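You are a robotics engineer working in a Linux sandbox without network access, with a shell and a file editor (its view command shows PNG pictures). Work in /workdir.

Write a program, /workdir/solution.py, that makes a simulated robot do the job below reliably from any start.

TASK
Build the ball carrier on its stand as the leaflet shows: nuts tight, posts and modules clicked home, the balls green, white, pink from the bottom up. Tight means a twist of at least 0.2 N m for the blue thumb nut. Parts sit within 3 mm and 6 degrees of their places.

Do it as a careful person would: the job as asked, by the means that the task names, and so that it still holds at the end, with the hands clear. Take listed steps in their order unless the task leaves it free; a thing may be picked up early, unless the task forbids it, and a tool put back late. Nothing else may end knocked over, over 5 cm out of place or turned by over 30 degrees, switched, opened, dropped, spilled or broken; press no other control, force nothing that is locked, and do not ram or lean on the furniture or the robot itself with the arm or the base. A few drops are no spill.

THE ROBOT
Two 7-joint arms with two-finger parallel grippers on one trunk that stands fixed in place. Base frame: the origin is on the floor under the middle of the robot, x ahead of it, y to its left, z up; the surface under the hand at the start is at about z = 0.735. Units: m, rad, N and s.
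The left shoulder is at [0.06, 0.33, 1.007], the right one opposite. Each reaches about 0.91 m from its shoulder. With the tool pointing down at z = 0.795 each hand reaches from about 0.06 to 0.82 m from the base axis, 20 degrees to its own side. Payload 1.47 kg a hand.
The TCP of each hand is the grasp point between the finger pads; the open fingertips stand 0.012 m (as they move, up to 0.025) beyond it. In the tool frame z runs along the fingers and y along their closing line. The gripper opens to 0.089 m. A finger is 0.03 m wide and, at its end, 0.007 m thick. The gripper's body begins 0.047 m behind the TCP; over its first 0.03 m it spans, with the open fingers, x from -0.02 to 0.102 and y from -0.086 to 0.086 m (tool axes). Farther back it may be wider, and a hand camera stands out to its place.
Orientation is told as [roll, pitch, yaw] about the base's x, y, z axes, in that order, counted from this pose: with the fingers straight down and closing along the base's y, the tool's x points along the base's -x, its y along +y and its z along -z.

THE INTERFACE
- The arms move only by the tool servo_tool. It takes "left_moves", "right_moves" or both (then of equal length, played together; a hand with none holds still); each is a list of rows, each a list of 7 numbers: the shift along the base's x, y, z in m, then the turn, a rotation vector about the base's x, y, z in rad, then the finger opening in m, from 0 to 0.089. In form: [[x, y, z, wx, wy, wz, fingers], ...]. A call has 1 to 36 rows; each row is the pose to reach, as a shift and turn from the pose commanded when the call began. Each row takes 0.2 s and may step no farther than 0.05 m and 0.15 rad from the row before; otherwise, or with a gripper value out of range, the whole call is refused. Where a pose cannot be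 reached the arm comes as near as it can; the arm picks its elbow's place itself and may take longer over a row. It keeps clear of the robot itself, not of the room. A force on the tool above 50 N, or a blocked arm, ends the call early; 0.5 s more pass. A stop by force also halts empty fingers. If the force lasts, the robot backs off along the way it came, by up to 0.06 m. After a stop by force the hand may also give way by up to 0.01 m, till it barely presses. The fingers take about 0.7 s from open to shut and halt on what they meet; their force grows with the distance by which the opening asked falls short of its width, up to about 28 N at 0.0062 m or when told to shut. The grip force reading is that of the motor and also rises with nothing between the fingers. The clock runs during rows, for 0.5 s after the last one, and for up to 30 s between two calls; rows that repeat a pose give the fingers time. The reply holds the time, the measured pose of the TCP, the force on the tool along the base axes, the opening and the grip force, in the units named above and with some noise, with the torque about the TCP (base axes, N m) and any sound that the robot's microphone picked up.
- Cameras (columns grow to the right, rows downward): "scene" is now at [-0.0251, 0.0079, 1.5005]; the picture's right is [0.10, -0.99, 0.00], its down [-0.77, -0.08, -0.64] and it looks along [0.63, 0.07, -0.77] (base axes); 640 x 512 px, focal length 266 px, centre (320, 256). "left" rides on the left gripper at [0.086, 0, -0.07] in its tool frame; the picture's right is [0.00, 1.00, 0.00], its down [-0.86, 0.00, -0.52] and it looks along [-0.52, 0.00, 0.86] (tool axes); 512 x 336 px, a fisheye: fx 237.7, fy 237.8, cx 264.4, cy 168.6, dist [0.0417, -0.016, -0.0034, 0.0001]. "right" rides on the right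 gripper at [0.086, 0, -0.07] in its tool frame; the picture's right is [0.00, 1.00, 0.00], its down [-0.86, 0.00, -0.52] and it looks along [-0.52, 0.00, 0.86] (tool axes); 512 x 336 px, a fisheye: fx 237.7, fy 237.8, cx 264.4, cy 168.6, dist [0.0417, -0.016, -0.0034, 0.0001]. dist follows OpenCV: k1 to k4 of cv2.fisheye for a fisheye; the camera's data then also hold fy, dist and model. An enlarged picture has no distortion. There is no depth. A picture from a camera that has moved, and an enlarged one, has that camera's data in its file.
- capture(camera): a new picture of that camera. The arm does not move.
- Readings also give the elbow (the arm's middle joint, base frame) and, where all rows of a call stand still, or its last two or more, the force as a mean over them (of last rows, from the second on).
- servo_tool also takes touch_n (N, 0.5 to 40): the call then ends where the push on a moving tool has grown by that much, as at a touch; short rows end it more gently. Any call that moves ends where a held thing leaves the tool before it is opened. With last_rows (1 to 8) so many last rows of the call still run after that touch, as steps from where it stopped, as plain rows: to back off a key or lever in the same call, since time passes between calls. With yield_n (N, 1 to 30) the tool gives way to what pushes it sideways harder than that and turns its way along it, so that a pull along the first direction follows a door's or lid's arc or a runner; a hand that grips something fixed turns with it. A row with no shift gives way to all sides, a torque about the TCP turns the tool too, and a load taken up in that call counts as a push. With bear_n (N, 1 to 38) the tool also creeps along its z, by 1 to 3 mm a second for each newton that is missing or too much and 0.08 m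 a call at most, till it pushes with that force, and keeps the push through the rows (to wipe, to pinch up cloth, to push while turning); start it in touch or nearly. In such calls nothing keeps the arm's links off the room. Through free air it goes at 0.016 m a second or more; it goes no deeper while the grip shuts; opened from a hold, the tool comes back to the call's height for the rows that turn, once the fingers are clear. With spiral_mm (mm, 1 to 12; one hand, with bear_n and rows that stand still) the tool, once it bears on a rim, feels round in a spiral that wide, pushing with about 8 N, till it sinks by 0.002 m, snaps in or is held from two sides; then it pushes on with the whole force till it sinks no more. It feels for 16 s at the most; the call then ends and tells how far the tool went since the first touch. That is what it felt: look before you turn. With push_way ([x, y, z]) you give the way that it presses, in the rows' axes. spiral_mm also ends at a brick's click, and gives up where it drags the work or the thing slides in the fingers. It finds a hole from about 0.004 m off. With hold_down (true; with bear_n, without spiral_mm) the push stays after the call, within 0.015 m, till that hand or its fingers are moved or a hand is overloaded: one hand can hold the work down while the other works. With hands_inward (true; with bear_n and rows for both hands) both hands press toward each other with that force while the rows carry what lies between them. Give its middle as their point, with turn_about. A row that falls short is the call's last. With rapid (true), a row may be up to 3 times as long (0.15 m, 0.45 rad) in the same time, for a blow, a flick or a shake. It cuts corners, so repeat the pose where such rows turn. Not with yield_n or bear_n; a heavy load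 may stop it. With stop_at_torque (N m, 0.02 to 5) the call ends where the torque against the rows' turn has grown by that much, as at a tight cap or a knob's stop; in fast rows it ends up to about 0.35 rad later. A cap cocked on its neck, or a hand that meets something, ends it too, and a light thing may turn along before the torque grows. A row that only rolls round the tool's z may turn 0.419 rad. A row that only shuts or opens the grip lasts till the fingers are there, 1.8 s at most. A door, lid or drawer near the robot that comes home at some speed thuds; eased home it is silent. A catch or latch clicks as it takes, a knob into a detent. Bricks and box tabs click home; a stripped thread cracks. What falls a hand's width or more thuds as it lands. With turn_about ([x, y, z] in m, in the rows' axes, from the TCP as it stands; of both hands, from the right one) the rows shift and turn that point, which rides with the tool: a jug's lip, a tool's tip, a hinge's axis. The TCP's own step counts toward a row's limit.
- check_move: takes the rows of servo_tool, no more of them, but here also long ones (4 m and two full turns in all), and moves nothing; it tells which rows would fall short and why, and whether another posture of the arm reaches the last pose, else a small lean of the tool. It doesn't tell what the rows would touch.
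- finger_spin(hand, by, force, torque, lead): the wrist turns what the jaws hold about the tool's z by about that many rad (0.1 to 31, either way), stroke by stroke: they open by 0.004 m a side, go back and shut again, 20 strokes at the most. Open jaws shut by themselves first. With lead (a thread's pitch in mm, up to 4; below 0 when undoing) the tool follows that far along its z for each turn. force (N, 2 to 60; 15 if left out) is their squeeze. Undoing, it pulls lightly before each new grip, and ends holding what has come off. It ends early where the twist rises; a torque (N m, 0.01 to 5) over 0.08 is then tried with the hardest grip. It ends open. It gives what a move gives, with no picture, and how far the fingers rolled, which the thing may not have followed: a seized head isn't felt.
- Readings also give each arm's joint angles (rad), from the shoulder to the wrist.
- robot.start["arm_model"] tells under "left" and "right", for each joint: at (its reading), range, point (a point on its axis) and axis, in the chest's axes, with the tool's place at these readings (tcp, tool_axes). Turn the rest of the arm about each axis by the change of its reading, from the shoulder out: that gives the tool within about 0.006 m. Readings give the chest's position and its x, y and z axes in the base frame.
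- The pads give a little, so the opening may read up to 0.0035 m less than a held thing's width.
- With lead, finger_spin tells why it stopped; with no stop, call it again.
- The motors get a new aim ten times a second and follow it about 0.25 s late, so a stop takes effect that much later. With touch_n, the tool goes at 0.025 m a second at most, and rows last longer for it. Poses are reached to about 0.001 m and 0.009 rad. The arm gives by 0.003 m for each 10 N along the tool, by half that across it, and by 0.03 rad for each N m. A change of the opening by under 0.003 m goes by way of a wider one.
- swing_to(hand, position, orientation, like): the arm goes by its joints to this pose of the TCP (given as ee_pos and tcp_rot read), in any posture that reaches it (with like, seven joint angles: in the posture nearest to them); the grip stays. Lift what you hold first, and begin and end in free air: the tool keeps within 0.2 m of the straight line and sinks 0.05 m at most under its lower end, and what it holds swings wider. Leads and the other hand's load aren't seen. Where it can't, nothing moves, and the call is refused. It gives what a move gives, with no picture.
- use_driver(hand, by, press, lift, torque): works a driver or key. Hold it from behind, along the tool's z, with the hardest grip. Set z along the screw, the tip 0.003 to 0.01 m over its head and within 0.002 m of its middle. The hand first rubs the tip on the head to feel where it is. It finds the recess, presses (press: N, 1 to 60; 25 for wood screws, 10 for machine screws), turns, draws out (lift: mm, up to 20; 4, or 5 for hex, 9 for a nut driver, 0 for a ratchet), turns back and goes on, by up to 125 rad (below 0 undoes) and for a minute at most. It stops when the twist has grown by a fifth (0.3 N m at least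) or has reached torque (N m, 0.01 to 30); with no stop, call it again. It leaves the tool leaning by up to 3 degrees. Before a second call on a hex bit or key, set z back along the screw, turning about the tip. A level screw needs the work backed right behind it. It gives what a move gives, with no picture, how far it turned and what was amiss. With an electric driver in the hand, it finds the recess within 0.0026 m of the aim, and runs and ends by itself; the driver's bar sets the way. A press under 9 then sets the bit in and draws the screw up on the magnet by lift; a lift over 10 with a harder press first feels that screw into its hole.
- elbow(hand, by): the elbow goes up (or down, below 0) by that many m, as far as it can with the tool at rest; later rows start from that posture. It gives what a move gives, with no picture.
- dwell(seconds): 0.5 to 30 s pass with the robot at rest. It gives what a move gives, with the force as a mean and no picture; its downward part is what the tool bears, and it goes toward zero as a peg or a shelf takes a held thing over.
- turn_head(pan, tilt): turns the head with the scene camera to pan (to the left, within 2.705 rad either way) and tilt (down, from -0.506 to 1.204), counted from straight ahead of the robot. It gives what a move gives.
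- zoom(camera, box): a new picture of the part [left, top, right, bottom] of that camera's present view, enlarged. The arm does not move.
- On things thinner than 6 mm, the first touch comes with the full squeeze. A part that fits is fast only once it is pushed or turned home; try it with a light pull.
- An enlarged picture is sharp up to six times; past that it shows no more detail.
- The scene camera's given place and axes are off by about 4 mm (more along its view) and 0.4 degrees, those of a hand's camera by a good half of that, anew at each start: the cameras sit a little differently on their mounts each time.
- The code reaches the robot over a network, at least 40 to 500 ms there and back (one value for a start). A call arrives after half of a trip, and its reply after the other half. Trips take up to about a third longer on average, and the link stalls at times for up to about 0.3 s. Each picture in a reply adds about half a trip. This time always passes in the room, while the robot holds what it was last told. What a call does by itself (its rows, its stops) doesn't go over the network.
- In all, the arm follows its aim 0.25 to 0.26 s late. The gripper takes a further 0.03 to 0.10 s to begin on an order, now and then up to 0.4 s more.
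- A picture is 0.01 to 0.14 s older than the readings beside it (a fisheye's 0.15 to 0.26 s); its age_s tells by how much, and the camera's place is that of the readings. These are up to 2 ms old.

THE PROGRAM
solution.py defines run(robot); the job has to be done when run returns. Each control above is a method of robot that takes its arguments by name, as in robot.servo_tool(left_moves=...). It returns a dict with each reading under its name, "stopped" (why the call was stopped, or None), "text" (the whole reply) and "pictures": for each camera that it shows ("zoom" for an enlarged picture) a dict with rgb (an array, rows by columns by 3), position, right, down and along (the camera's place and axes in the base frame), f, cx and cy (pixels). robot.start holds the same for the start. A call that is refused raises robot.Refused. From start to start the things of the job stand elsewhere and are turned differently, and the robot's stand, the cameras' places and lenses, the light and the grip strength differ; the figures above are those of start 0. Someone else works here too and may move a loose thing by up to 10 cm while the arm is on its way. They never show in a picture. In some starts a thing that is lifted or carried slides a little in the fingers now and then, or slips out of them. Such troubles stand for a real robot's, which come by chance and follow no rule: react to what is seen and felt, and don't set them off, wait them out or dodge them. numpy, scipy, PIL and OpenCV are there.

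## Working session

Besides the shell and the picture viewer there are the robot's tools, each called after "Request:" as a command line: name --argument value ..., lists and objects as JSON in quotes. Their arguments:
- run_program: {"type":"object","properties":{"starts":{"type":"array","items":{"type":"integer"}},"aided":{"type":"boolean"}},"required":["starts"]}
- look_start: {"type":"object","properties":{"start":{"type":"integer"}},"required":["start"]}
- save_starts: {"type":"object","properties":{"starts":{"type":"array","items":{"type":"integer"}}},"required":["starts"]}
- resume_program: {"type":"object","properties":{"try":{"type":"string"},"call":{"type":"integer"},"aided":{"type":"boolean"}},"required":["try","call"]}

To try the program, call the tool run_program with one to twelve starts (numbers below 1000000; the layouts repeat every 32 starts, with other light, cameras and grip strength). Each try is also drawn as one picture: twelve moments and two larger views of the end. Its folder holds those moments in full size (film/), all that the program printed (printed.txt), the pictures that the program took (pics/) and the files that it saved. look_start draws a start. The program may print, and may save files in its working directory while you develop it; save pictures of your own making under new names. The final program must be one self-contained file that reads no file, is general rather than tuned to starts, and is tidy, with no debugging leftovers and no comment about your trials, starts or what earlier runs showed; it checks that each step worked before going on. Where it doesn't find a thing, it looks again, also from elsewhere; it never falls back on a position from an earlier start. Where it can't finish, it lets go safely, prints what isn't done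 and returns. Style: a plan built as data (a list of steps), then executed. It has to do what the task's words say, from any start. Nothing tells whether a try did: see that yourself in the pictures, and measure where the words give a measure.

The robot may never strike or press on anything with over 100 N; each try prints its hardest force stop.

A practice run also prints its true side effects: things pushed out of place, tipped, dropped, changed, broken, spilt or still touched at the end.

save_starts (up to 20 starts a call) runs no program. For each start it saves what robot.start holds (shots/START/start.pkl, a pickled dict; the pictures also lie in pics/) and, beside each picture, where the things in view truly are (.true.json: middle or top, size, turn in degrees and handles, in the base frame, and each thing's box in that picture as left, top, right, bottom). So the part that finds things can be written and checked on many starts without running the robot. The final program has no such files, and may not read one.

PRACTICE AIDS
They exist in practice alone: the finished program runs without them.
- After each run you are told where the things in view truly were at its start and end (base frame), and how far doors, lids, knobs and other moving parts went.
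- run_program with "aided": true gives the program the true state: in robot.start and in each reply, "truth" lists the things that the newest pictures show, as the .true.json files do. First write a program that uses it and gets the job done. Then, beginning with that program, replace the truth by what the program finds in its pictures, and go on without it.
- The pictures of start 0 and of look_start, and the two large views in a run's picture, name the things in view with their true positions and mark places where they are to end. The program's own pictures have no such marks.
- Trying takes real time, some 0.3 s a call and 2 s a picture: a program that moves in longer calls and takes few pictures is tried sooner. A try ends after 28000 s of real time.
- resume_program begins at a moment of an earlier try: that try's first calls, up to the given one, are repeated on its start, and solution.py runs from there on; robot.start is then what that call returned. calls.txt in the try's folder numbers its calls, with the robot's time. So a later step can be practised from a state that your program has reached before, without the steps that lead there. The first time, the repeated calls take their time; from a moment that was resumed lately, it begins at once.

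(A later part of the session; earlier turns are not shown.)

Request:
run_program --starts '[44,48,50,34,36,38,40,42,46,47,51,37]'

```text
start 44: the program ran to its end; ended at 1423 s after 584 calls; force stops 0; side effects: none; picture: runs/023_start44/film.png
truly, at the start (base frame, m): cart chassis middle [0.429, 0.236, 0.758], turned -94.0 degrees; wheelset middle [0.545, 0.315, 0.767], turned 0.0 degrees; wheelset middle [0.6, -0.018, 0.763], turned -178.0 degrees; cart deck middle [0.42, -0.101, 0.743], turned -91.0 degrees; teal rack frame middle [0.328, 0.1, 0.74], turned -178.0 degrees; purple rack frame middle [0.326, 0.299, 0.74], turned -72.0 degrees; green cargo ball middle [0.361, -0.324, 0.761], turned -59.0 degrees; white cargo ball middle [0.277, -0.334, 0.761], turned 95.0 degrees; pink cargo ball middle [0.405, -0.252, 0.761], turned -5.0 degrees; rack cross middle [0.685, 0.424, 0.747], turned -21.0 degrees; blue thumb nut middle [0.585, 0.135, 0.742], turned 54.0 degrees; blue thumb nut middle [0.528, -0.083, 0.742], turned 95.0 degrees; drive motor middle [0.452, -0.38, 0.752], turned -96.0 degrees; battery block middle [0.28, -0.114, 0.75], turned -120.0 degrees; receiver block middle [0.638, -0.144, 0.746], turned -17.0 degrees; headlamp middle [0.735, -0.28, 0.75], turned 23.0 degrees
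truly, at the end (base frame, m): cart chassis middle [0.523, 0.067, 0.78], turned -90.0 degrees; wheelset middle [0.523, 0.17, 0.773], turned 90.0 degrees; wheelset middle [0.524, -0.049, 0.773], turned -90.0 degrees; cart deck middle [0.523, 0.061, 0.789], turned -90.0 degrees; teal rack frame middle [0.522, 0.081, 0.866], turned -179.0 degrees; purple rack frame middle [0.523, 0.08, 0.948], turned 90.0 degrees; green cargo ball middle [0.525, 0.078, 0.817], turned 154.0 degrees; white cargo ball middle [0.521, 0.082, 0.869], turned -153.0 degrees; pink cargo ball middle [0.525, 0.076, 0.92], turned 105.0 degrees; rack cross middle [0.523, 0.081, 0.965], turned -89.0 degrees; blue thumb nut middle [0.523, 0.131, 0.798], turned 24.0 degrees; blue thumb nut middle [0.523, -0.009, 0.798], turned 101.0 degrees; drive motor middle [0.538, -0.049, 0.808], turned -90.0 degrees; battery block middle [0.523, 0.023, 0.806], turned -90.0 degrees; receiver block middle [0.523, 0.023, 0.826], turned -89.0 degrees; headlamp middle [0.522, 0.181, 0.806], turned -90.0 degrees
test drop receiver; test drop post; test drop pink ball; all done
calls 584 real 1405 clicks 8 unheard 0

start 48: the program ran to its end; ended at 1699 s after 542 calls; force stops 0; side effects: none; picture: runs/023_start48/film.png
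truly, at the start (base frame, m): cart chassis middle [0.479, 0.34, 0.758], turned -95.0 degrees; wheelset middle [0.701, 0.583, 0.763], turned -140.0 degrees; wheelset middle [0.584, 0.366, 0.765], turned -14.0 degrees; cart deck middle [0.481, 0.007, 0.743], turned -91.0 degrees; teal rack frame middle [0.354, 0.208, 0.74], turned -42.0 degrees; purple rack frame middle [0.377, 0.545, 0.74], turned 144.0 degrees; green cargo ball middle [0.624, -0.297, 0.761], turned -124.0 degrees; white cargo ball middle [0.793, -0.252, 0.761], turned -58.0 degrees; pink cargo ball middle [0.455, -0.183, 0.761], turned 10.0 degrees; rack cross middle [0.374, 0.395, 0.747], turned -156.0 degrees; blue thumb nut middle [0.371, -0.147, 0.742], turned 148.0 degrees; blue thumb nut middle [0.337, 0.32, 0.742], turned -88.0 degrees; drive motor middle [0.399, 0.084, 0.752], turned -13.0 degrees; battery block middle [0.648, -0.004, 0.75], turned -81.0 degrees; receiver block middle [0.332, 0.1, 0.746], turned 81.0 degrees; headlamp middle [0.384, -0.241, 0.75], turned -67.0 degrees
truly, at the end (base frame, m): cart chassis middle [0.573, 0.166, 0.78], turned -89.0 degrees; wheelset middle [0.572, 0.27, 0.773], turned -90.0 degrees; wheelset middle [0.575, 0.05, 0.773], turned -90.0 degrees; cart deck middle [0.572, 0.159, 0.789], turned -90.0 degrees; teal rack frame middle [0.573, 0.179, 0.866], turned 0.0 degrees; purple rack frame middle [0.573, 0.179, 0.948], turned -180.0 degrees; green cargo ball middle [0.568, 0.179, 0.817], turned 175.0 degrees; white cargo ball middle [0.575, 0.179, 0.868], turned 125.0 degrees; pink cargo ball middle [0.572, 0.187, 0.92], turned 155.0 degrees; rack cross middle [0.572, 0.179, 0.965], turned -180.0 degrees; blue thumb nut middle [0.574, 0.09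, 0.798], turned -148.0 degrees; blue thumb nut middle [0.572, 0.23, 0.798], turned -98.0 degrees; drive motor middle [0.586, 0.049, 0.808], turned -90.0 degrees; battery block middle [0.573, 0.121, 0.806], turned -90.0 degrees; receiver block middle [0.573, 0.121, 0.826], turned -90.0 degrees; headlamp middle [0.572, 0.279, 0.806], turned -90.0 degrees
test drop cross; all done
calls 542 real 1651 clicks 8 unheard 0

start 50: the program ran to its end; ended at 1344 s after 534 calls; force stops 0; side effects: none; picture: runs/023_start50/film.png
truly, at the start (base frame, m): cart chassis middle [0.443, 0.255, 0.758], turned -88.0 degrees; wheelset middle [0.699, 0.503, 0.763], turned -165.0 degrees; wheelset middle [0.629, 0.309, 0.763], turned -36.0 degrees; cart deck middle [0.411, -0.039, 0.743], turned -90.0 degrees; teal rack frame middle [0.314, 0.125, 0.74], turned -159.0 degrees; purple rack frame middle [0.335, 0.317, 0.74], turned -117.0 degrees; green cargo ball middle [0.455, -0.278, 0.761], turned -55.0 degrees; white cargo ball middle [0.681, -0.294, 0.761], turned 106.0 degrees; pink cargo ball middle [0.75, -0.162, 0.761], turned -147.0 degrees; rack cross middle [0.403, 0.467, 0.747], turned -134.0 degrees; blue thumb nut middle [0.332, -0.055, 0.742], turned -75.0 degrees; blue thumb nut middle [0.31, 0.023, 0.742], turned -7.0 degrees; drive motor middle [0.602, -0.059, 0.752], turned -98.0 degrees; battery block middle [0.36, -0.263, 0.75], turned 136.0 degrees; receiver block middle [0.329, -0.134, 0.746], turned -68.0 degrees; headlamp middle [0.617, 0.048, 0.75], turned -149.0 degrees
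truly, at the end (base frame, m): cart chassis middle [0.523, 0.116, 0.78], turned -90.0 degrees; wheelset middle [0.523, 0.0, 0.773], turned -90.0 degrees; wheelset middle [0.523, 0.22, 0.773], turned -90.0 degrees; cart deck middle [0.522, 0.109, 0.789], turned -90.0 degrees; teal rack frame middle [0.523, 0.13, 0.866], turned -180.0 degrees; purple rack frame middle [0.522, 0.129, 0.948], turned 0.0 degrees; green cargo ball middle [0.52, 0.127, 0.817], turned -114.0 degrees; white cargo ball middle [0.524, 0.131, 0.869], turned -46.0 degrees; pink cargo ball middle [0.518, 0.127, 0.92], turned 49.0 degrees; rack cross middle [0.522, 0.13, 0.965], turned -179.0 degrees; blue thumb nut middle [0.523, 0.04, 0.798], turned -57.0 degrees; blue thumb nut middle [0.522, 0.18, 0.798], turned 149.0 degrees; drive motor middle [0.536, 0.0, 0.808], turned -90.0 degrees; battery block middle [0.523, 0.071, 0.806], turned -90.0 degrees; receiver block middle [0.523, 0.071, 0.826], turned 90.0 degrees; headlamp middle [0.522, 0.229, 0.806], turned -90.0 degrees
test drop wheelset; test drop teal frame; all done
calls 534 real 1337 clicks 8 unheard 0

start 34: the program ran to its end; ended at 3296 s after 1207 calls; force stops 0; side effects: none; picture: runs/023_start34/film.png
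truly, at the start (base frame, m): cart chassis middle [0.467, 0.25, 0.758], turned -82.0 degrees; wheelset middle [0.568, 0.331, 0.765], turned 1.0 degrees; wheelset middle [0.645, 0.292, 0.765], turned 178.0 degrees; cart deck middle [0.468, -0.071, 0.743], turned -88.0 degrees; teal rack frame middle [0.356, 0.4, 0.74], turned 98.0 degrees; purple rack frame middle [0.357, 0.174, 0.74], turned -8.0 degrees; green cargo ball middle [0.364, -0.148, 0.761], turned -54.0 degrees; white cargo ball middle [0.563, -0.108, 0.769], turned 90.0 degrees; pink cargo ball middle [0.376, -0.254, 0.761], turned 45.0 degrees; rack cross middle [0.462, 0.498, 0.747], turned 42.0 degrees; blue thumb nut middle [0.633, -0.078, 0.742], turned -78.0 degrees; blue thumb nut middle [0.659, 0.1, 0.742], turned 76.0 degrees; drive motor middle [0.504, -0.328, 0.752], turned -100.0 degrees; battery block middle [0.363, -0.033, 0.75], turned 15.0 degrees; receiver block middle [0.649, 0.012, 0.746], turned 60.0 degrees; headlamp middle [0.738, -0.323, 0.75], turned 7.0 degrees
truly, at the end (base frame, m): cart chassis middle [0.711, 0.09, 0.843], turned 22.0 degrees; wheelset middle [0.638, 0.063, 0.773], turned 35.0 degrees; wheelset middle [0.797, 0.127, 0.911], turned 33.0 degrees; cart deck middle [0.711, 0.088, 0.853], turned 22.0 degrees; teal rack frame middle [0.356, 0.4, 0.74], turned 98.0 degrees; purple rack frame middle [0.357, 0.174, 0.74], turned -8.0 degrees; green cargo ball middle [0.364, -0.148, 0.761], turned -54.0 degrees; white cargo ball middle [0.472, -0.139, 0.761], turned -120.0 degrees; pink cargo ball middle [0.376, -0.254, 0.761], turned 45.0 degrees; rack cross middle [0.462, 0.498, 0.747], turned 42.0 degrees; blue thumb nut middle [0.756, 0.105, 0.904], turned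 -71.0 degrees; blue thumb nut middle [0.655, 0.064, 0.816], turned 49.0 degrees; drive motor middle [0.472, -0.018, 0.752], turned -105.0 degrees; battery block middle [0.353, 0.056, 0.75], turned -178.0 degrees; receiver block middle [0.473, -0.259, 0.746], turned -90.0 degrees; headlamp middle [0.565, -0.041, 0.75], turned -77.0 degrees
test drop chassis; test drop nut; skipped 6 the headlamp is nowhere to be seen
test drop motor; skipped 7 no hand can bring the motor
stopped at 8 the deck could not be measured
calls 1207 real 3353 clicks 0 unheard 0

start 36: the program ran to its end; ended at 2238 s after 957 calls; force stops 0; side effects: none; picture: runs/023_start36/film.png
truly, at the start (base frame, m): cart chassis middle [0.54, 0.443, 0.758], turned 92.0 degrees; wheelset middle [0.739, 0.5, 0.763], turned 34.0 degrees; wheelset middle [0.713, 0.268, 0.763], turned 107.0 degrees; cart deck middle [0.524, 0.045, 0.743], turned -90.0 degrees; teal rack frame middle [0.409, 0.144, 0.74], turned -22.0 degrees; purple rack frame middle [0.452, 0.347, 0.74], turned -97.0 degrees; green cargo ball middle [0.49, -0.233, 0.761], turned -159.0 degrees; white cargo ball middle [0.868, -0.125, 0.761], turned 115.0 degrees; pink cargo ball middle [0.766, 0.002, 0.761], turned 86.0 degrees; rack cross middle [0.437, 0.484, 0.747], turned -39.0 degrees; blue thumb nut middle [0.691, 0.165, 0.742], turned -149.0 degrees; blue thumb nut middle [0.36, 0.349, 0.742], turned -160.0 degrees; drive motor middle [0.778, -0.258, 0.752], turned 82.0 degrees; battery block middle [0.431, -0.015, 0.75], turned -115.0 degrees; receiver block middle [0.738, -0.047, 0.746], turned -180.0 degrees; headlamp middle [0.416, -0.086, 0.75], turned -114.0 degrees
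truly, at the end (base frame, m): cart chassis middle [0.623, 0.166, 0.78], turned -90.0 degrees; wheelset middle [0.622, 0.271, 0.773], turned 90.0 degrees; wheelset middle [0.624, 0.051, 0.773], turned 90.0 degrees; cart deck middle [0.624, 0.161, 0.789], turned -89.0 degrees; teal rack frame middle [0.623, 0.18, 0.866], turned 1.0 degrees; purple rack frame middle [0.624, 0.181, 0.948], turned -89.0 degrees; green cargo ball middle [0.623, 0.186, 0.817], turned 143.0 degrees; white cargo ball middle [0.623, 0.179, 0.868], turned 139.0 degrees; pink cargo ball middle [0.623, 0.189, 0.919], turned -137.0 degrees; rack cross middle [0.624, 0.181, 0.965], turned 1.0 degrees; blue thumb nut middle [0.623, 0.23, 0.798], turned 142.0 degrees; blue thumb nut middle [0.624, 0.09, 0.798], turned 110.0 degrees; drive motor middle [0.638, 0.051, 0.808], turned -89.0 degrees; battery block middle [0.624, 0.123, 0.806], turned -89.0 degrees; receiver block middle [0.624, 0.123, 0.826], turned 91.0 degrees; headlamp middle [0.622, 0.281, 0.806], turned -91.0 degrees
test drop chassis; test drop wheelset; test drop nut; test drop battery; test loose post; test loose post; all done
calls 957 real 2214 clicks 8 unheard 0

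start 38: the program ran to its end; ended at 2222 s after 973 calls; force stops 0; side effects: cart ball pink on the floor; picture: runs/023_start38/film.png
truly, at the start (base frame, m): cart chassis middle [0.587, 0.254, 0.758], turned -86.0 degrees; wheelset middle [0.775, 0.379, 0.765], turned -22.0 degrees; wheelset middle [0.737, 0.24, 0.763], turned -78.0 degrees; cart deck middle [0.576, -0.099, 0.743], turned -90.0 degrees; teal rack frame middle [0.467, 0.113, 0.74], turned -66.0 degrees; purple rack frame middle [0.459, 0.239, 0.74], turned -22.0 degrees; green cargo ball middle [0.804, -0.196, 0.761], turned 59.0 degrees; white cargo ball middle [0.581, -0.396, 0.761], turned 80.0 degrees; pink cargo ball middle [0.748, -0.108, 0.761], turned -59.0 degrees; rack cross middle [0.456, -0.019, 0.747], turned -20.0 degrees; blue thumb nut middle [0.427, 0.316, 0.742], turned -77.0 degrees; blue thumb nut middle [0.448, -0.242, 0.742], turned -145.0 degrees; drive motor middle [0.484, -0.325, 0.752], turned 42.0 degrees; battery block middle [0.572, -0.275, 0.75], turned 143.0 degrees; receiver block middle [0.477, -0.151, 0.746], turned -82.0 degrees; headlamp middle [0.739, 0.004, 0.75], turned -58.0 degrees
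truly, at the end (base frame, m): cart chassis middle [0.673, 0.066, 0.78], turned -90.0 degrees; wheelset middle [0.674, 0.171, 0.773], turned -91.0 degrees; wheelset middle [0.672, -0.049, 0.773], turned -91.0 degrees; cart deck middle [0.673, 0.06, 0.789], turned -91.0 degrees; teal rack frame middle [0.673, 0.08, 0.867], turned -91.0 degrees; purple rack frame middle [0.673, 0.08, 0.948], turned 89.0 degrees; green cargo ball middle [0.668, 0.08, 0.817], turned 91.0 degrees; white cargo ball middle [0.675, 0.08, 0.869], turned -123.0 degrees; pink cargo ball middle [0.122, 1.068, 0.026], turned 67.0 degrees; rack cross middle [0.673, 0.08, 0.965], turned -91.0 degrees; blue thumb nut middle [0.596, 0.096, 0.742], turned 126.0 degrees; blue thumb nut middle [0.673, 0.13, 0.798], turned 50.0 degrees; drive motor middle [0.685, -0.05, 0.808], turned -91.0 degrees; battery block middle [0.672, 0.022, 0.806], turned 89.0 degrees; receiver block middle [0.672, 0.022, 0.826], turned 89.0 degrees; headlamp middle [0.674, 0.18, 0.806], turned -89.0 degrees
skipped 5 no hand can bring the nut
test drop post; test drop purple frame; test drop pink ball; skipped 18 the pink ball is nowhere to be seen
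all done
calls 973 real 2211 clicks 8 unheard 0

start 40: the program ran to its end; ended at 1493 s after 585 calls; force stops 0; side effects: none; picture: runs/023_start40/film.png
truly, at the start (base frame, m): cart chassis middle [0.445, 0.471, 0.758], turned -91.0 degrees; wheelset middle [0.531, 0.58, 0.765], turned -5.0 degrees; wheelset middle [0.569, 0.361, 0.763], turned -102.0 degrees; cart deck middle [0.427, 0.044, 0.743], turned -95.0 degrees; teal rack frame middle [0.328, 0.304, 0.74], turned 25.0 degrees; purple rack frame middle [0.616, 0.286, 0.74], turned -69.0 degrees; green cargo ball middle [0.309, -0.208, 0.761], turned 119.0 degrees; white cargo ball middle [0.308, -0.022, 0.761], turned 129.0 degrees; pink cargo ball middle [0.486, -0.232, 0.761], turned -55.0 degrees; rack cross middle [0.323, 0.414, 0.747], turned -63.0 degrees; blue thumb nut middle [0.582, 0.07, 0.742], turned -149.0 degrees; blue thumb nut middle [0.615, 0.174, 0.742], turned -65.0 degrees; drive motor middle [0.39, -0.126, 0.752], turned -80.0 degrees; battery block middle [0.332, 0.139, 0.75], turned -120.0 degrees; receiver block middle [0.289, -0.116, 0.746], turned -19.0 degrees; headlamp middle [0.298, 0.05, 0.75], turned 79.0 degrees
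truly, at the end (base frame, m): cart chassis middle [0.523, 0.216, 0.78], turned -90.0 degrees; wheelset middle [0.525, 0.1, 0.773], turned 91.0 degrees; wheelset middle [0.522, 0.32, 0.773], turned -89.0 degrees; cart deck middle [0.523, 0.209, 0.789], turned -90.0 degrees; teal rack frame middle [0.523, 0.229, 0.866], turned 180.0 degrees; purple rack frame middle [0.523, 0.229, 0.948], turned 0.0 degrees; green cargo ball middle [0.525, 0.226, 0.817], turned 28.0 degrees; white cargo ball middle [0.521, 0.23, 0.869], turned 34.0 degrees; pink cargo ball middle [0.531, 0.229, 0.92], turned -28.0 degrees; rack cross middle [0.524, 0.23, 0.965], turned -90.0 degrees; blue thumb nut middle [0.523, 0.14, 0.798], turned 37.0 degrees; blue thumb nut middle [0.523, 0.28, 0.798], turned 31.0 degrees; drive motor middle [0.537, 0.099, 0.808], turned -90.0 degrees; battery block middle [0.523, 0.171, 0.806], turned -90.0 degrees; receiver block middle [0.523, 0.171, 0.826], turned -90.0 degrees; headlamp middle [0.524, 0.329, 0.806], turned -88.0 degrees
test drop deck; all done
calls 585 real 1511 clicks 8 unheard 0

start 42: the program ran to its end; ended at 2234 s after 1005 calls; force stops 1, the hardest at 60 N; side effects: cart wheels0 on the floor; cart low on the floor; picture: runs/023_start42/film.png
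truly, at the start (base frame, m): cart chassis middle [0.528, 0.33, 0.758], turned -88.0 degrees; wheelset middle [0.654, 0.53, 0.765], turned -158.0 degrees; wheelset middle [0.658, 0.391, 0.767], turned -90.0 degrees; cart deck middle [0.478, -0.016, 0.743], turned -81.0 degrees; teal rack frame middle [0.407, 0.19, 0.74], turned 50.0 degrees; purple rack frame middle [0.427, 0.322, 0.74], turned -54.0 degrees; green cargo ball middle [0.435, -0.21, 0.761], turned -48.0 degrees; white cargo ball middle [0.752, -0.246, 0.761], turned -179.0 degrees; pink cargo ball middle [0.666, -0.313, 0.761], turned 131.0 degrees; rack cross middle [0.474, 0.542, 0.747], turned 9.0 degrees; blue thumb nut middle [0.602, 0.04, 0.742], turned 130.0 degrees; blue thumb nut middle [0.385, -0.055, 0.742], turned -138.0 degrees; drive motor middle [0.797, -0.162, 0.752], turned 80.0 degrees; battery block middle [0.697, 0.172, 0.75], turned -67.0 degrees; receiver block middle [0.676, 0.028, 0.746], turned 71.0 degrees; headlamp middle [0.545, -0.271, 0.75], turned 19.0 degrees
truly, at the end (base frame, m): cart chassis middle [0.444, -0.023, 0.758], turned 8.0 degrees; wheelset middle [0.25, 0.67, 0.028], turned 96.0 degrees; wheelset middle [0.484, -0.072, 0.766], turned 2.0 degrees; cart deck middle [0.68, 0.124, 0.755], turned -90.0 degrees; teal rack frame middle [0.141, 0.268, 0.005], turned 59.0 degrees; purple rack frame middle [0.434, 0.32, 0.74], turned -54.0 degrees; green cargo ball middle [0.435, -0.21, 0.761], turned -48.0 degrees; white cargo ball middle [0.752, -0.246, 0.761], turned -179.0 degrees; pink cargo ball middle [0.666, -0.313, 0.761], turned 131.0 degrees; rack cross middle [0.474, 0.542, 0.747], turned 9.0 degrees; blue thumb nut middle [0.402, -0.13, 0.742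], turned 55.0 degrees; blue thumb nut middle [0.39, -0.096, 0.742], turned -88.0 degrees; drive motor middle [0.797, -0.162, 0.752], turned 80.0 degrees; battery block middle [0.465, 0.071, 0.75], turned -1.0 degrees; receiver block middle [0.349, -0.089, 0.746], turned 107.0 degrees; headlamp middle [0.545, -0.271, 0.75], turned 19.0 degrees
test drop wheelset; skipped 1 the wheelset is nowhere to be seen
skipped 2 the chassis could not be measured
test drop deck; stopped at 3 no hand can bring the deck
calls 1005 real 2169 clicks 0 unheard 0

start 46: the program ran to its end; ended at 3908 s after 1172 calls; force stops 0; side effects: none; picture: runs/023_start46/film.png
truly, at the start (base frame, m): cart chassis middle [0.428, 0.278, 0.758], turned -87.0 degrees; wheelset middle [0.551, 0.579, 0.763], turned -30.0 degrees; wheelset middle [0.439, 0.571, 0.763], turned 99.0 degrees; cart deck middle [0.423, -0.01, 0.743], turned 88.0 degrees; teal rack frame middle [0.325, 0.253, 0.74], turned -88.0 degrees; purple rack frame middle [0.531, 0.288, 0.74], turned 139.0 degrees; green cargo ball middle [0.603, -0.313, 0.761], turned 144.0 degrees; white cargo ball middle [0.291, -0.144, 0.761], turned -165.0 degrees; pink cargo ball middle [0.513, -0.14, 0.769], turned 90.0 degrees; rack cross middle [0.337, 0.467, 0.747], turned -167.0 degrees; blue thumb nut middle [0.323, -0.04, 0.742], turned 39.0 degrees; blue thumb nut middle [0.588, 0.062, 0.742], turned 166.0 degrees; drive motor middle [0.592, -0.005, 0.752], turned -97.0 degrees; battery block middle [0.626, 0.184, 0.75], turned -165.0 degrees; receiver block middle [0.334, 0.152, 0.746], turned 144.0 degrees; headlamp middle [0.419, -0.198, 0.75], turned -164.0 degrees
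truly, at the end (base frame, m): cart chassis middle [0.523, 0.166, 0.78], turned -91.0 degrees; wheelset middle [0.525, 0.269, 0.773], turned -91.0 degrees; wheelset middle [0.523, 0.05, 0.773], turned 88.0 degrees; cart deck middle [0.523, 0.16, 0.789], turned -91.0 degrees; teal rack frame middle [0.325, 0.253, 0.74], turned -88.0 degrees; purple rack frame middle [0.323, -0.249, 0.74], turned 0.0 degrees; green cargo ball middle [0.603, -0.313, 0.761], turned 144.0 degrees; white cargo ball middle [0.291, -0.144, 0.761], turned -165.0 degrees; pink cargo ball middle [0.513, -0.14, 0.769], turned 90.0 degrees; rack cross middle [0.337, 0.467, 0.747], turned -167.0 degrees; blue thumb nut middle [0.522, 0.09, 0.798], turned 63.0 degrees; blue thumb nut middle [0.524, 0.23, 0.798], turned -85.0 degrees; drive motor middle [0.574, 0.1, 0.774], turned 104.0 degrees; battery block middle [0.522, 0.122, 0.806], turned -91.0 degrees; receiver block middle [0.522, 0.122, 0.826], turned -91.0 degrees; headlamp middle [0.525, 0.28, 0.806], turned -91.0 degrees
test drop nut; test drop deck; test drop deck; test drop deck; test drop motor; skipped 7 the motor is nowhere to be seen
test drop battery; test loose post; test drop post; test loose post; test loose post; stopped at 13 no hand can bring the post
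calls 1172 real 3999 clicks 6 unheard 0

start 47: the program ran to its end; ended at 1269 s after 514 calls; force stops 0; side effects: none; picture: runs/023_start47/film.png
truly, at the start (base frame, m): cart chassis middle [0.584, 0.252, 0.758], turned -92.0 degrees; wheelset middle [0.725, 0.544, 0.763], turned -159.0 degrees; wheelset middle [0.708, 0.295, 0.765], turned 46.0 degrees; cart deck middle [0.514, -0.037, 0.743], turned -83.0 degrees; teal rack frame middle [0.459, 0.197, 0.74], turned -86.0 degrees; purple rack frame middle [0.478, 0.322, 0.74], turned 45.0 degrees; green cargo ball middle [0.737, -0.318, 0.761], turned 113.0 degrees; white cargo ball middle [0.594, -0.314, 0.761], turned -167.0 degrees; pink cargo ball middle [0.86, -0.24, 0.761], turned -97.0 degrees; rack cross middle [0.518, 0.502, 0.747], turned -176.0 degrees; blue thumb nut middle [0.782, 0.068, 0.742], turned 98.0 degrees; blue thumb nut middle [0.6, -0.032, 0.742], turned -114.0 degrees; drive motor middle [0.554, -0.226, 0.752], turned -106.0 degrees; battery block middle [0.74, 0.182, 0.75], turned -12.0 degrees; receiver block middle [0.505, -0.313, 0.746], turned -45.0 degrees; headlamp middle [0.437, -0.264, 0.75], turned 24.0 degrees
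truly, at the end (base frame, m): cart chassis middle [0.673, 0.116, 0.78], turned -90.0 degrees; wheelset middle [0.673, 0.22, 0.773], turned -90.0 degrees; wheelset middle [0.673, 0.0, 0.773], turned 90.0 degrees; cart deck middle [0.672, 0.11, 0.789], turned -90.0 degrees; teal rack frame middle [0.459, 0.197, 0.74], turned -86.0 degrees; purple rack frame middle [0.478, 0.322, 0.74], turned 45.0 degrees; green cargo ball middle [0.737, -0.318, 0.761], turned 113.0 degrees; white cargo ball middle [0.594, -0.314, 0.761], turned -167.0 degrees; pink cargo ball middle [0.86, -0.24, 0.761], turned -97.0 degrees; rack cross middle [0.518, 0.502, 0.747], turned -176.0 degrees; blue thumb nut middle [0.791, 0.109, 0.742], turned -121.0 degrees; blue thumb nut middle [0.673, 0.18, 0.798], turned 74.0 degrees; drive motor middle [0.687, 0.0, 0.808], turned -90.0 degrees; battery block middle [0.673, 0.072, 0.806], turned -90.0 degrees; receiver block middle [0.673, 0.072, 0.826], turned 91.0 degrees; headlamp middle [0.672, 0.23, 0.806], turned -91.0 degrees
test drop nut; skipped 5 no hand can bring the nut
test loose motor; test drop battery; test drop post; stopped at 13 no hand can bring the post
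calls 514 real 1405 clicks 7 unheard 0

start 51: the program ran to its end; ended at 467 s after 198 calls; force stops 0; side effects: none; picture: runs/023_start51/film.png
truly, at the start (base frame, m): cart chassis middle [0.481, 0.213, 0.758], turned -92.0 degrees; wheelset middle [0.461, 0.48, 0.763], turned -23.0 degrees; wheelset middle [0.678, 0.373, 0.765], turned 20.0 degrees; cart deck middle [0.457, -0.145, 0.743], turned -97.0 degrees; teal rack frame middle [0.377, 0.084, 0.74], turned -77.0 degrees; purple rack frame middle [0.606, 0.203, 0.74], turned -158.0 degrees; green cargo ball middle [0.69, -0.312, 0.761], turned -127.0 degrees; white cargo ball middle [0.525, -0.379, 0.761], turned 32.0 degrees; pink cargo ball middle [0.707, -0.401, 0.761], turned 49.0 degrees; rack cross middle [0.404, 0.462, 0.747], turned 60.0 degrees; blue thumb nut middle [0.549, -0.071, 0.742], turned -78.0 degrees; blue thumb nut middle [0.362, -0.289, 0.742], turned 144.0 degrees; drive motor middle [0.728, -0.221, 0.752], turned 55.0 degrees; battery block middle [0.338, -0.032, 0.75], turned 43.0 degrees; receiver block middle [0.341, -0.205, 0.746], turned 174.0 degrees; headlamp middle [0.452, -0.315, 0.75], turned -129.0 degrees
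truly, at the end (base frame, m): cart chassis middle [0.573, 0.066, 0.78], turned -90.0 degrees; wheelset middle [0.573, -0.05, 0.773], turned -89.0 degrees; wheelset middle [0.571, 0.17, 0.773], turned 90.0 degrees; cart deck middle [0.662, 0.023, 0.743], turned -92.0 degrees; teal rack frame middle [0.377, 0.084, 0.74], turned -77.0 degrees; purple rack frame middle [0.353, -0.11, 0.74], turned -179.0 degrees; green cargo ball middle [0.69, -0.312, 0.761], turned -127.0 degrees; white cargo ball middle [0.525, -0.379, 0.761], turned 32.0 degrees; pink cargo ball middle [0.707, -0.401, 0.761], turned 49.0 degrees; rack cross middle [0.404, 0.462, 0.747], turned 60.0 degrees; blue thumb nut middle [0.351, 0.19, 0.742], turned -168.0 degrees; blue thumb nut middle [0.362, -0.289, 0.742], turned 144.0 degrees; drive motor middle [0.452, -0.172, 0.752], turned 0.0 degrees; battery block middle [0.338, -0.032, 0.75], turned 43.0 degrees; receiver block middle [0.341, -0.205, 0.746], turned 174.0 degrees; headlamp middle [0.452, -0.315, 0.75], turned -129.0 degrees
stopped at 3 no hand can bring the deck
calls 198 real 496 clicks 0 unheard 0

start 37: the program ran to its end; ended at 1519 s after 634 calls; force stops 0; side effects: none; picture: runs/023_start37/film.png
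truly, at the start (base frame, m): cart chassis middle [0.435, 0.171, 0.758], turned -89.0 degrees; wheelset middle [0.583, 0.337, 0.765], turned -90.0 degrees; wheelset middle [0.614, 0.116, 0.763], turned -6.0 degrees; cart deck middle [0.428, -0.15, 0.743], turned -92.0 degrees; teal rack frame middle [0.349, 0.078, 0.74], turned 93.0 degrees; purple rack frame middle [0.325, 0.189, 0.74], turned 58.0 degrees; green cargo ball middle [0.547, -0.452, 0.761], turned -167.0 degrees; white cargo ball middle [0.315, -0.344, 0.761], turned -27.0 degrees; pink cargo ball middle [0.557, -0.088, 0.761], turned -71.0 degrees; rack cross middle [0.457, 0.413, 0.747], turned 178.0 degrees; blue thumb nut middle [0.288, -0.215, 0.742], turned 128.0 degrees; blue thumb nut middle [0.585, -0.015, 0.742], turned -120.0 degrees; drive motor middle [0.418, -0.37, 0.752], turned 71.0 degrees; battery block middle [0.309, -0.005, 0.75], turned 11.0 degrees; receiver block middle [0.383, -0.433, 0.746], turned 92.0 degrees; headlamp middle [0.728, -0.265, 0.75], turned 69.0 degrees
truly, at the end (base frame, m): cart chassis middle [0.523, 0.017, 0.78], turned -90.0 degrees; wheelset middle [0.521, 0.121, 0.773], turned -89.0 degrees; wheelset middle [0.522, -0.099, 0.773], turned -90.0 degrees; cart deck middle [0.523, 0.011, 0.789], turned -90.0 degrees; teal rack frame middle [0.523, 0.031, 0.866], turned 0.0 degrees; purple rack frame middle [0.523, 0.031, 0.948], turned 90.0 degrees; green cargo ball middle [0.523, 0.036, 0.817], turned -139.0 degrees; white cargo ball middle [0.523, 0.029, 0.868], turned -131.0 degrees; pink cargo ball middle [0.523, 0.039, 0.92], turned 33.0 degrees; rack cross middle [0.522, 0.031, 0.965], turned -90.0 degrees; blue thumb nut middle [0.524,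 -0.059, 0.798], turned 29.0 degrees; blue thumb nut middle [0.522, 0.081, 0.798], turned -38.0 degrees; drive motor middle [0.537, -0.099, 0.808], turned -90.0 degrees; battery block middle [0.523, -0.027, 0.806], turned -90.0 degrees; receiver block middle [0.523, -0.027, 0.826], turned -90.0 degrees; headlamp middle [0.523, 0.131, 0.806], turned -90.0 degrees
test drop cross; all done
calls 634 real 1562 clicks 8 unheard 0
```

```bash
cd /workdir && cat dev/lg.sh; cat dev/drops.py; ls runs/023_start51; sed 's/np.float64//g' runs/023_start51/log.txt | cut -c1-220 | grep -n -E "STEP|MOVE|TROUBLE|DROP|heard|left the|slip" | head -50
```

```text
#!/bin/bash
# lg.sh run fromstep tostep [pattern]
grep -v "doubt" /workdir/runs/$1/log.txt | sed 's/the commanded pose.*//; s/stopped in row [0-9]* ([a-z]* hand)://; s/servo_tool//; s/ elbow / e/; s/the [a-z]* tool went since the first touch/went/; s/it sank and bears again, or is held from two sides/SANK/; s/ heard: [a-z]*$//' | awk -v a="STEP $2 " -v b="STEP $3 " 'index($0,a){p=1} index($0,b){p=0} p' | grep -E "${4:-.}" | cut -c1-190
import sys,glob,re
for R in sorted(glob.glob('/workdir/runs/%s_*'%sys.argv[1])):
    try: L=open(R+'/log.txt').read().split('\n')
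    except: continue
    A={int(l.split()[0]):l for l in open(R+'/arms.txt')}
    k=0
    for l in L:
        if ' MOVE ' in l: name=re.search(r'MOVE (.*) (left|right)',l).group(1); k+=1
        if ' closed ' in l: t0=float(l.split()[1][1:]); p0=re.search(r'\[(.*?)\]',A[int(l.split()[0])]).group(1)
        if ('held thing left' in l and 'TROUBLE' not in l) or 'has left the hand' in l:
            n=int(l.split()[0]); a=A.get(n) or A[max(x for x in A if x<n)]
            print(R[-11:],'lift#',k,name,'dt',float(l.split()[1][1:])-t0,'from',p0,'at',re.search(r'\[(.*?)\]',a).group(1),'thud' if 'thud' in l else '')
arms.txt
calls.txt
exam001.pkl
exam002.pkl
fail03.pkl
film
film.png
log.txt
pics
printed.txt
solution.py
world00.pkl
world01.pkl
world02.pkl
world03.pkl
6:36 t89 === STEP 0 chassis real 105
7:40 t96 MOVE nut right 0 0.00 [548.5 -71.4 -0.0 y-0.1] to [352.7 189.0 0.0 y0.0] (0, 0, 0, 0, (0.0), (5.8))
14:58 t139 MOVE purple frame left 0 0.00 [605.6 202.3 -0.0 y21.9] to [352.7 -111.0 0.0 y0.0] (0, 0, 0, 0, (0.0), (5.0))
21:75 t178 MOVE chassis left 0 0.00 [479.7 206.2 -0.0 y-92.3] to None (0, 0, 0, 0, (0.0), (10.0))
31:90 t209 === STEP 1 wheelset real 216
32:94 t217 MOVE wheelset left 0 1.34 [678.5 372.2 0.3 y18.1] to None (0, 90, 0, 0, (0.0), (5.5))
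41:109 t248 === STEP 2 wheelset real 252
42:113 t253 MOVE wheelset left 0 0.64 [459.8 476.9 0.3 y156.5] to None (0, 90, 0, 0, (0.0), (5.5))
51:129 t291 === STEP 3 deck real 296
52:133 t297 MOVE deck left 0 0.00 [455.5 -145.0 -0.0 y-97.1] to None (0, 180, 0, 0, (0.0), (5.0))
55:140 t318    > servo_tool stopped in row 28 (left hand): the held thing left the tool
56:140 t318 TROUBLE stopped in row 28 (left hand): the held thing left the tool; the commanded pose is now the measured one
60:162 t383 MOVE motor right 0 0.00 [736.5 -228.0 -0.0 y54.2] to [452.9 -184.9 -0.0 y0.0] (0, 90, 0, 0, (0.0), (10.0))
67:182 t443 TROUBLE no hand can bring the deck
68:184 t443 TROUBLE no hand can bring the deck
69:186 t443 TROUBLE no hand can bring the deck
70:188 t443 TROUBLE no hand can bring the deck
71:190 t443 TROUBLE no hand can bring the deck
72:192 t443 TROUBLE no hand can bring the deck
73:194 t443 TROUBLE no hand can bring the deck
74:196 t443 TROUBLE no hand can bring the deck
```

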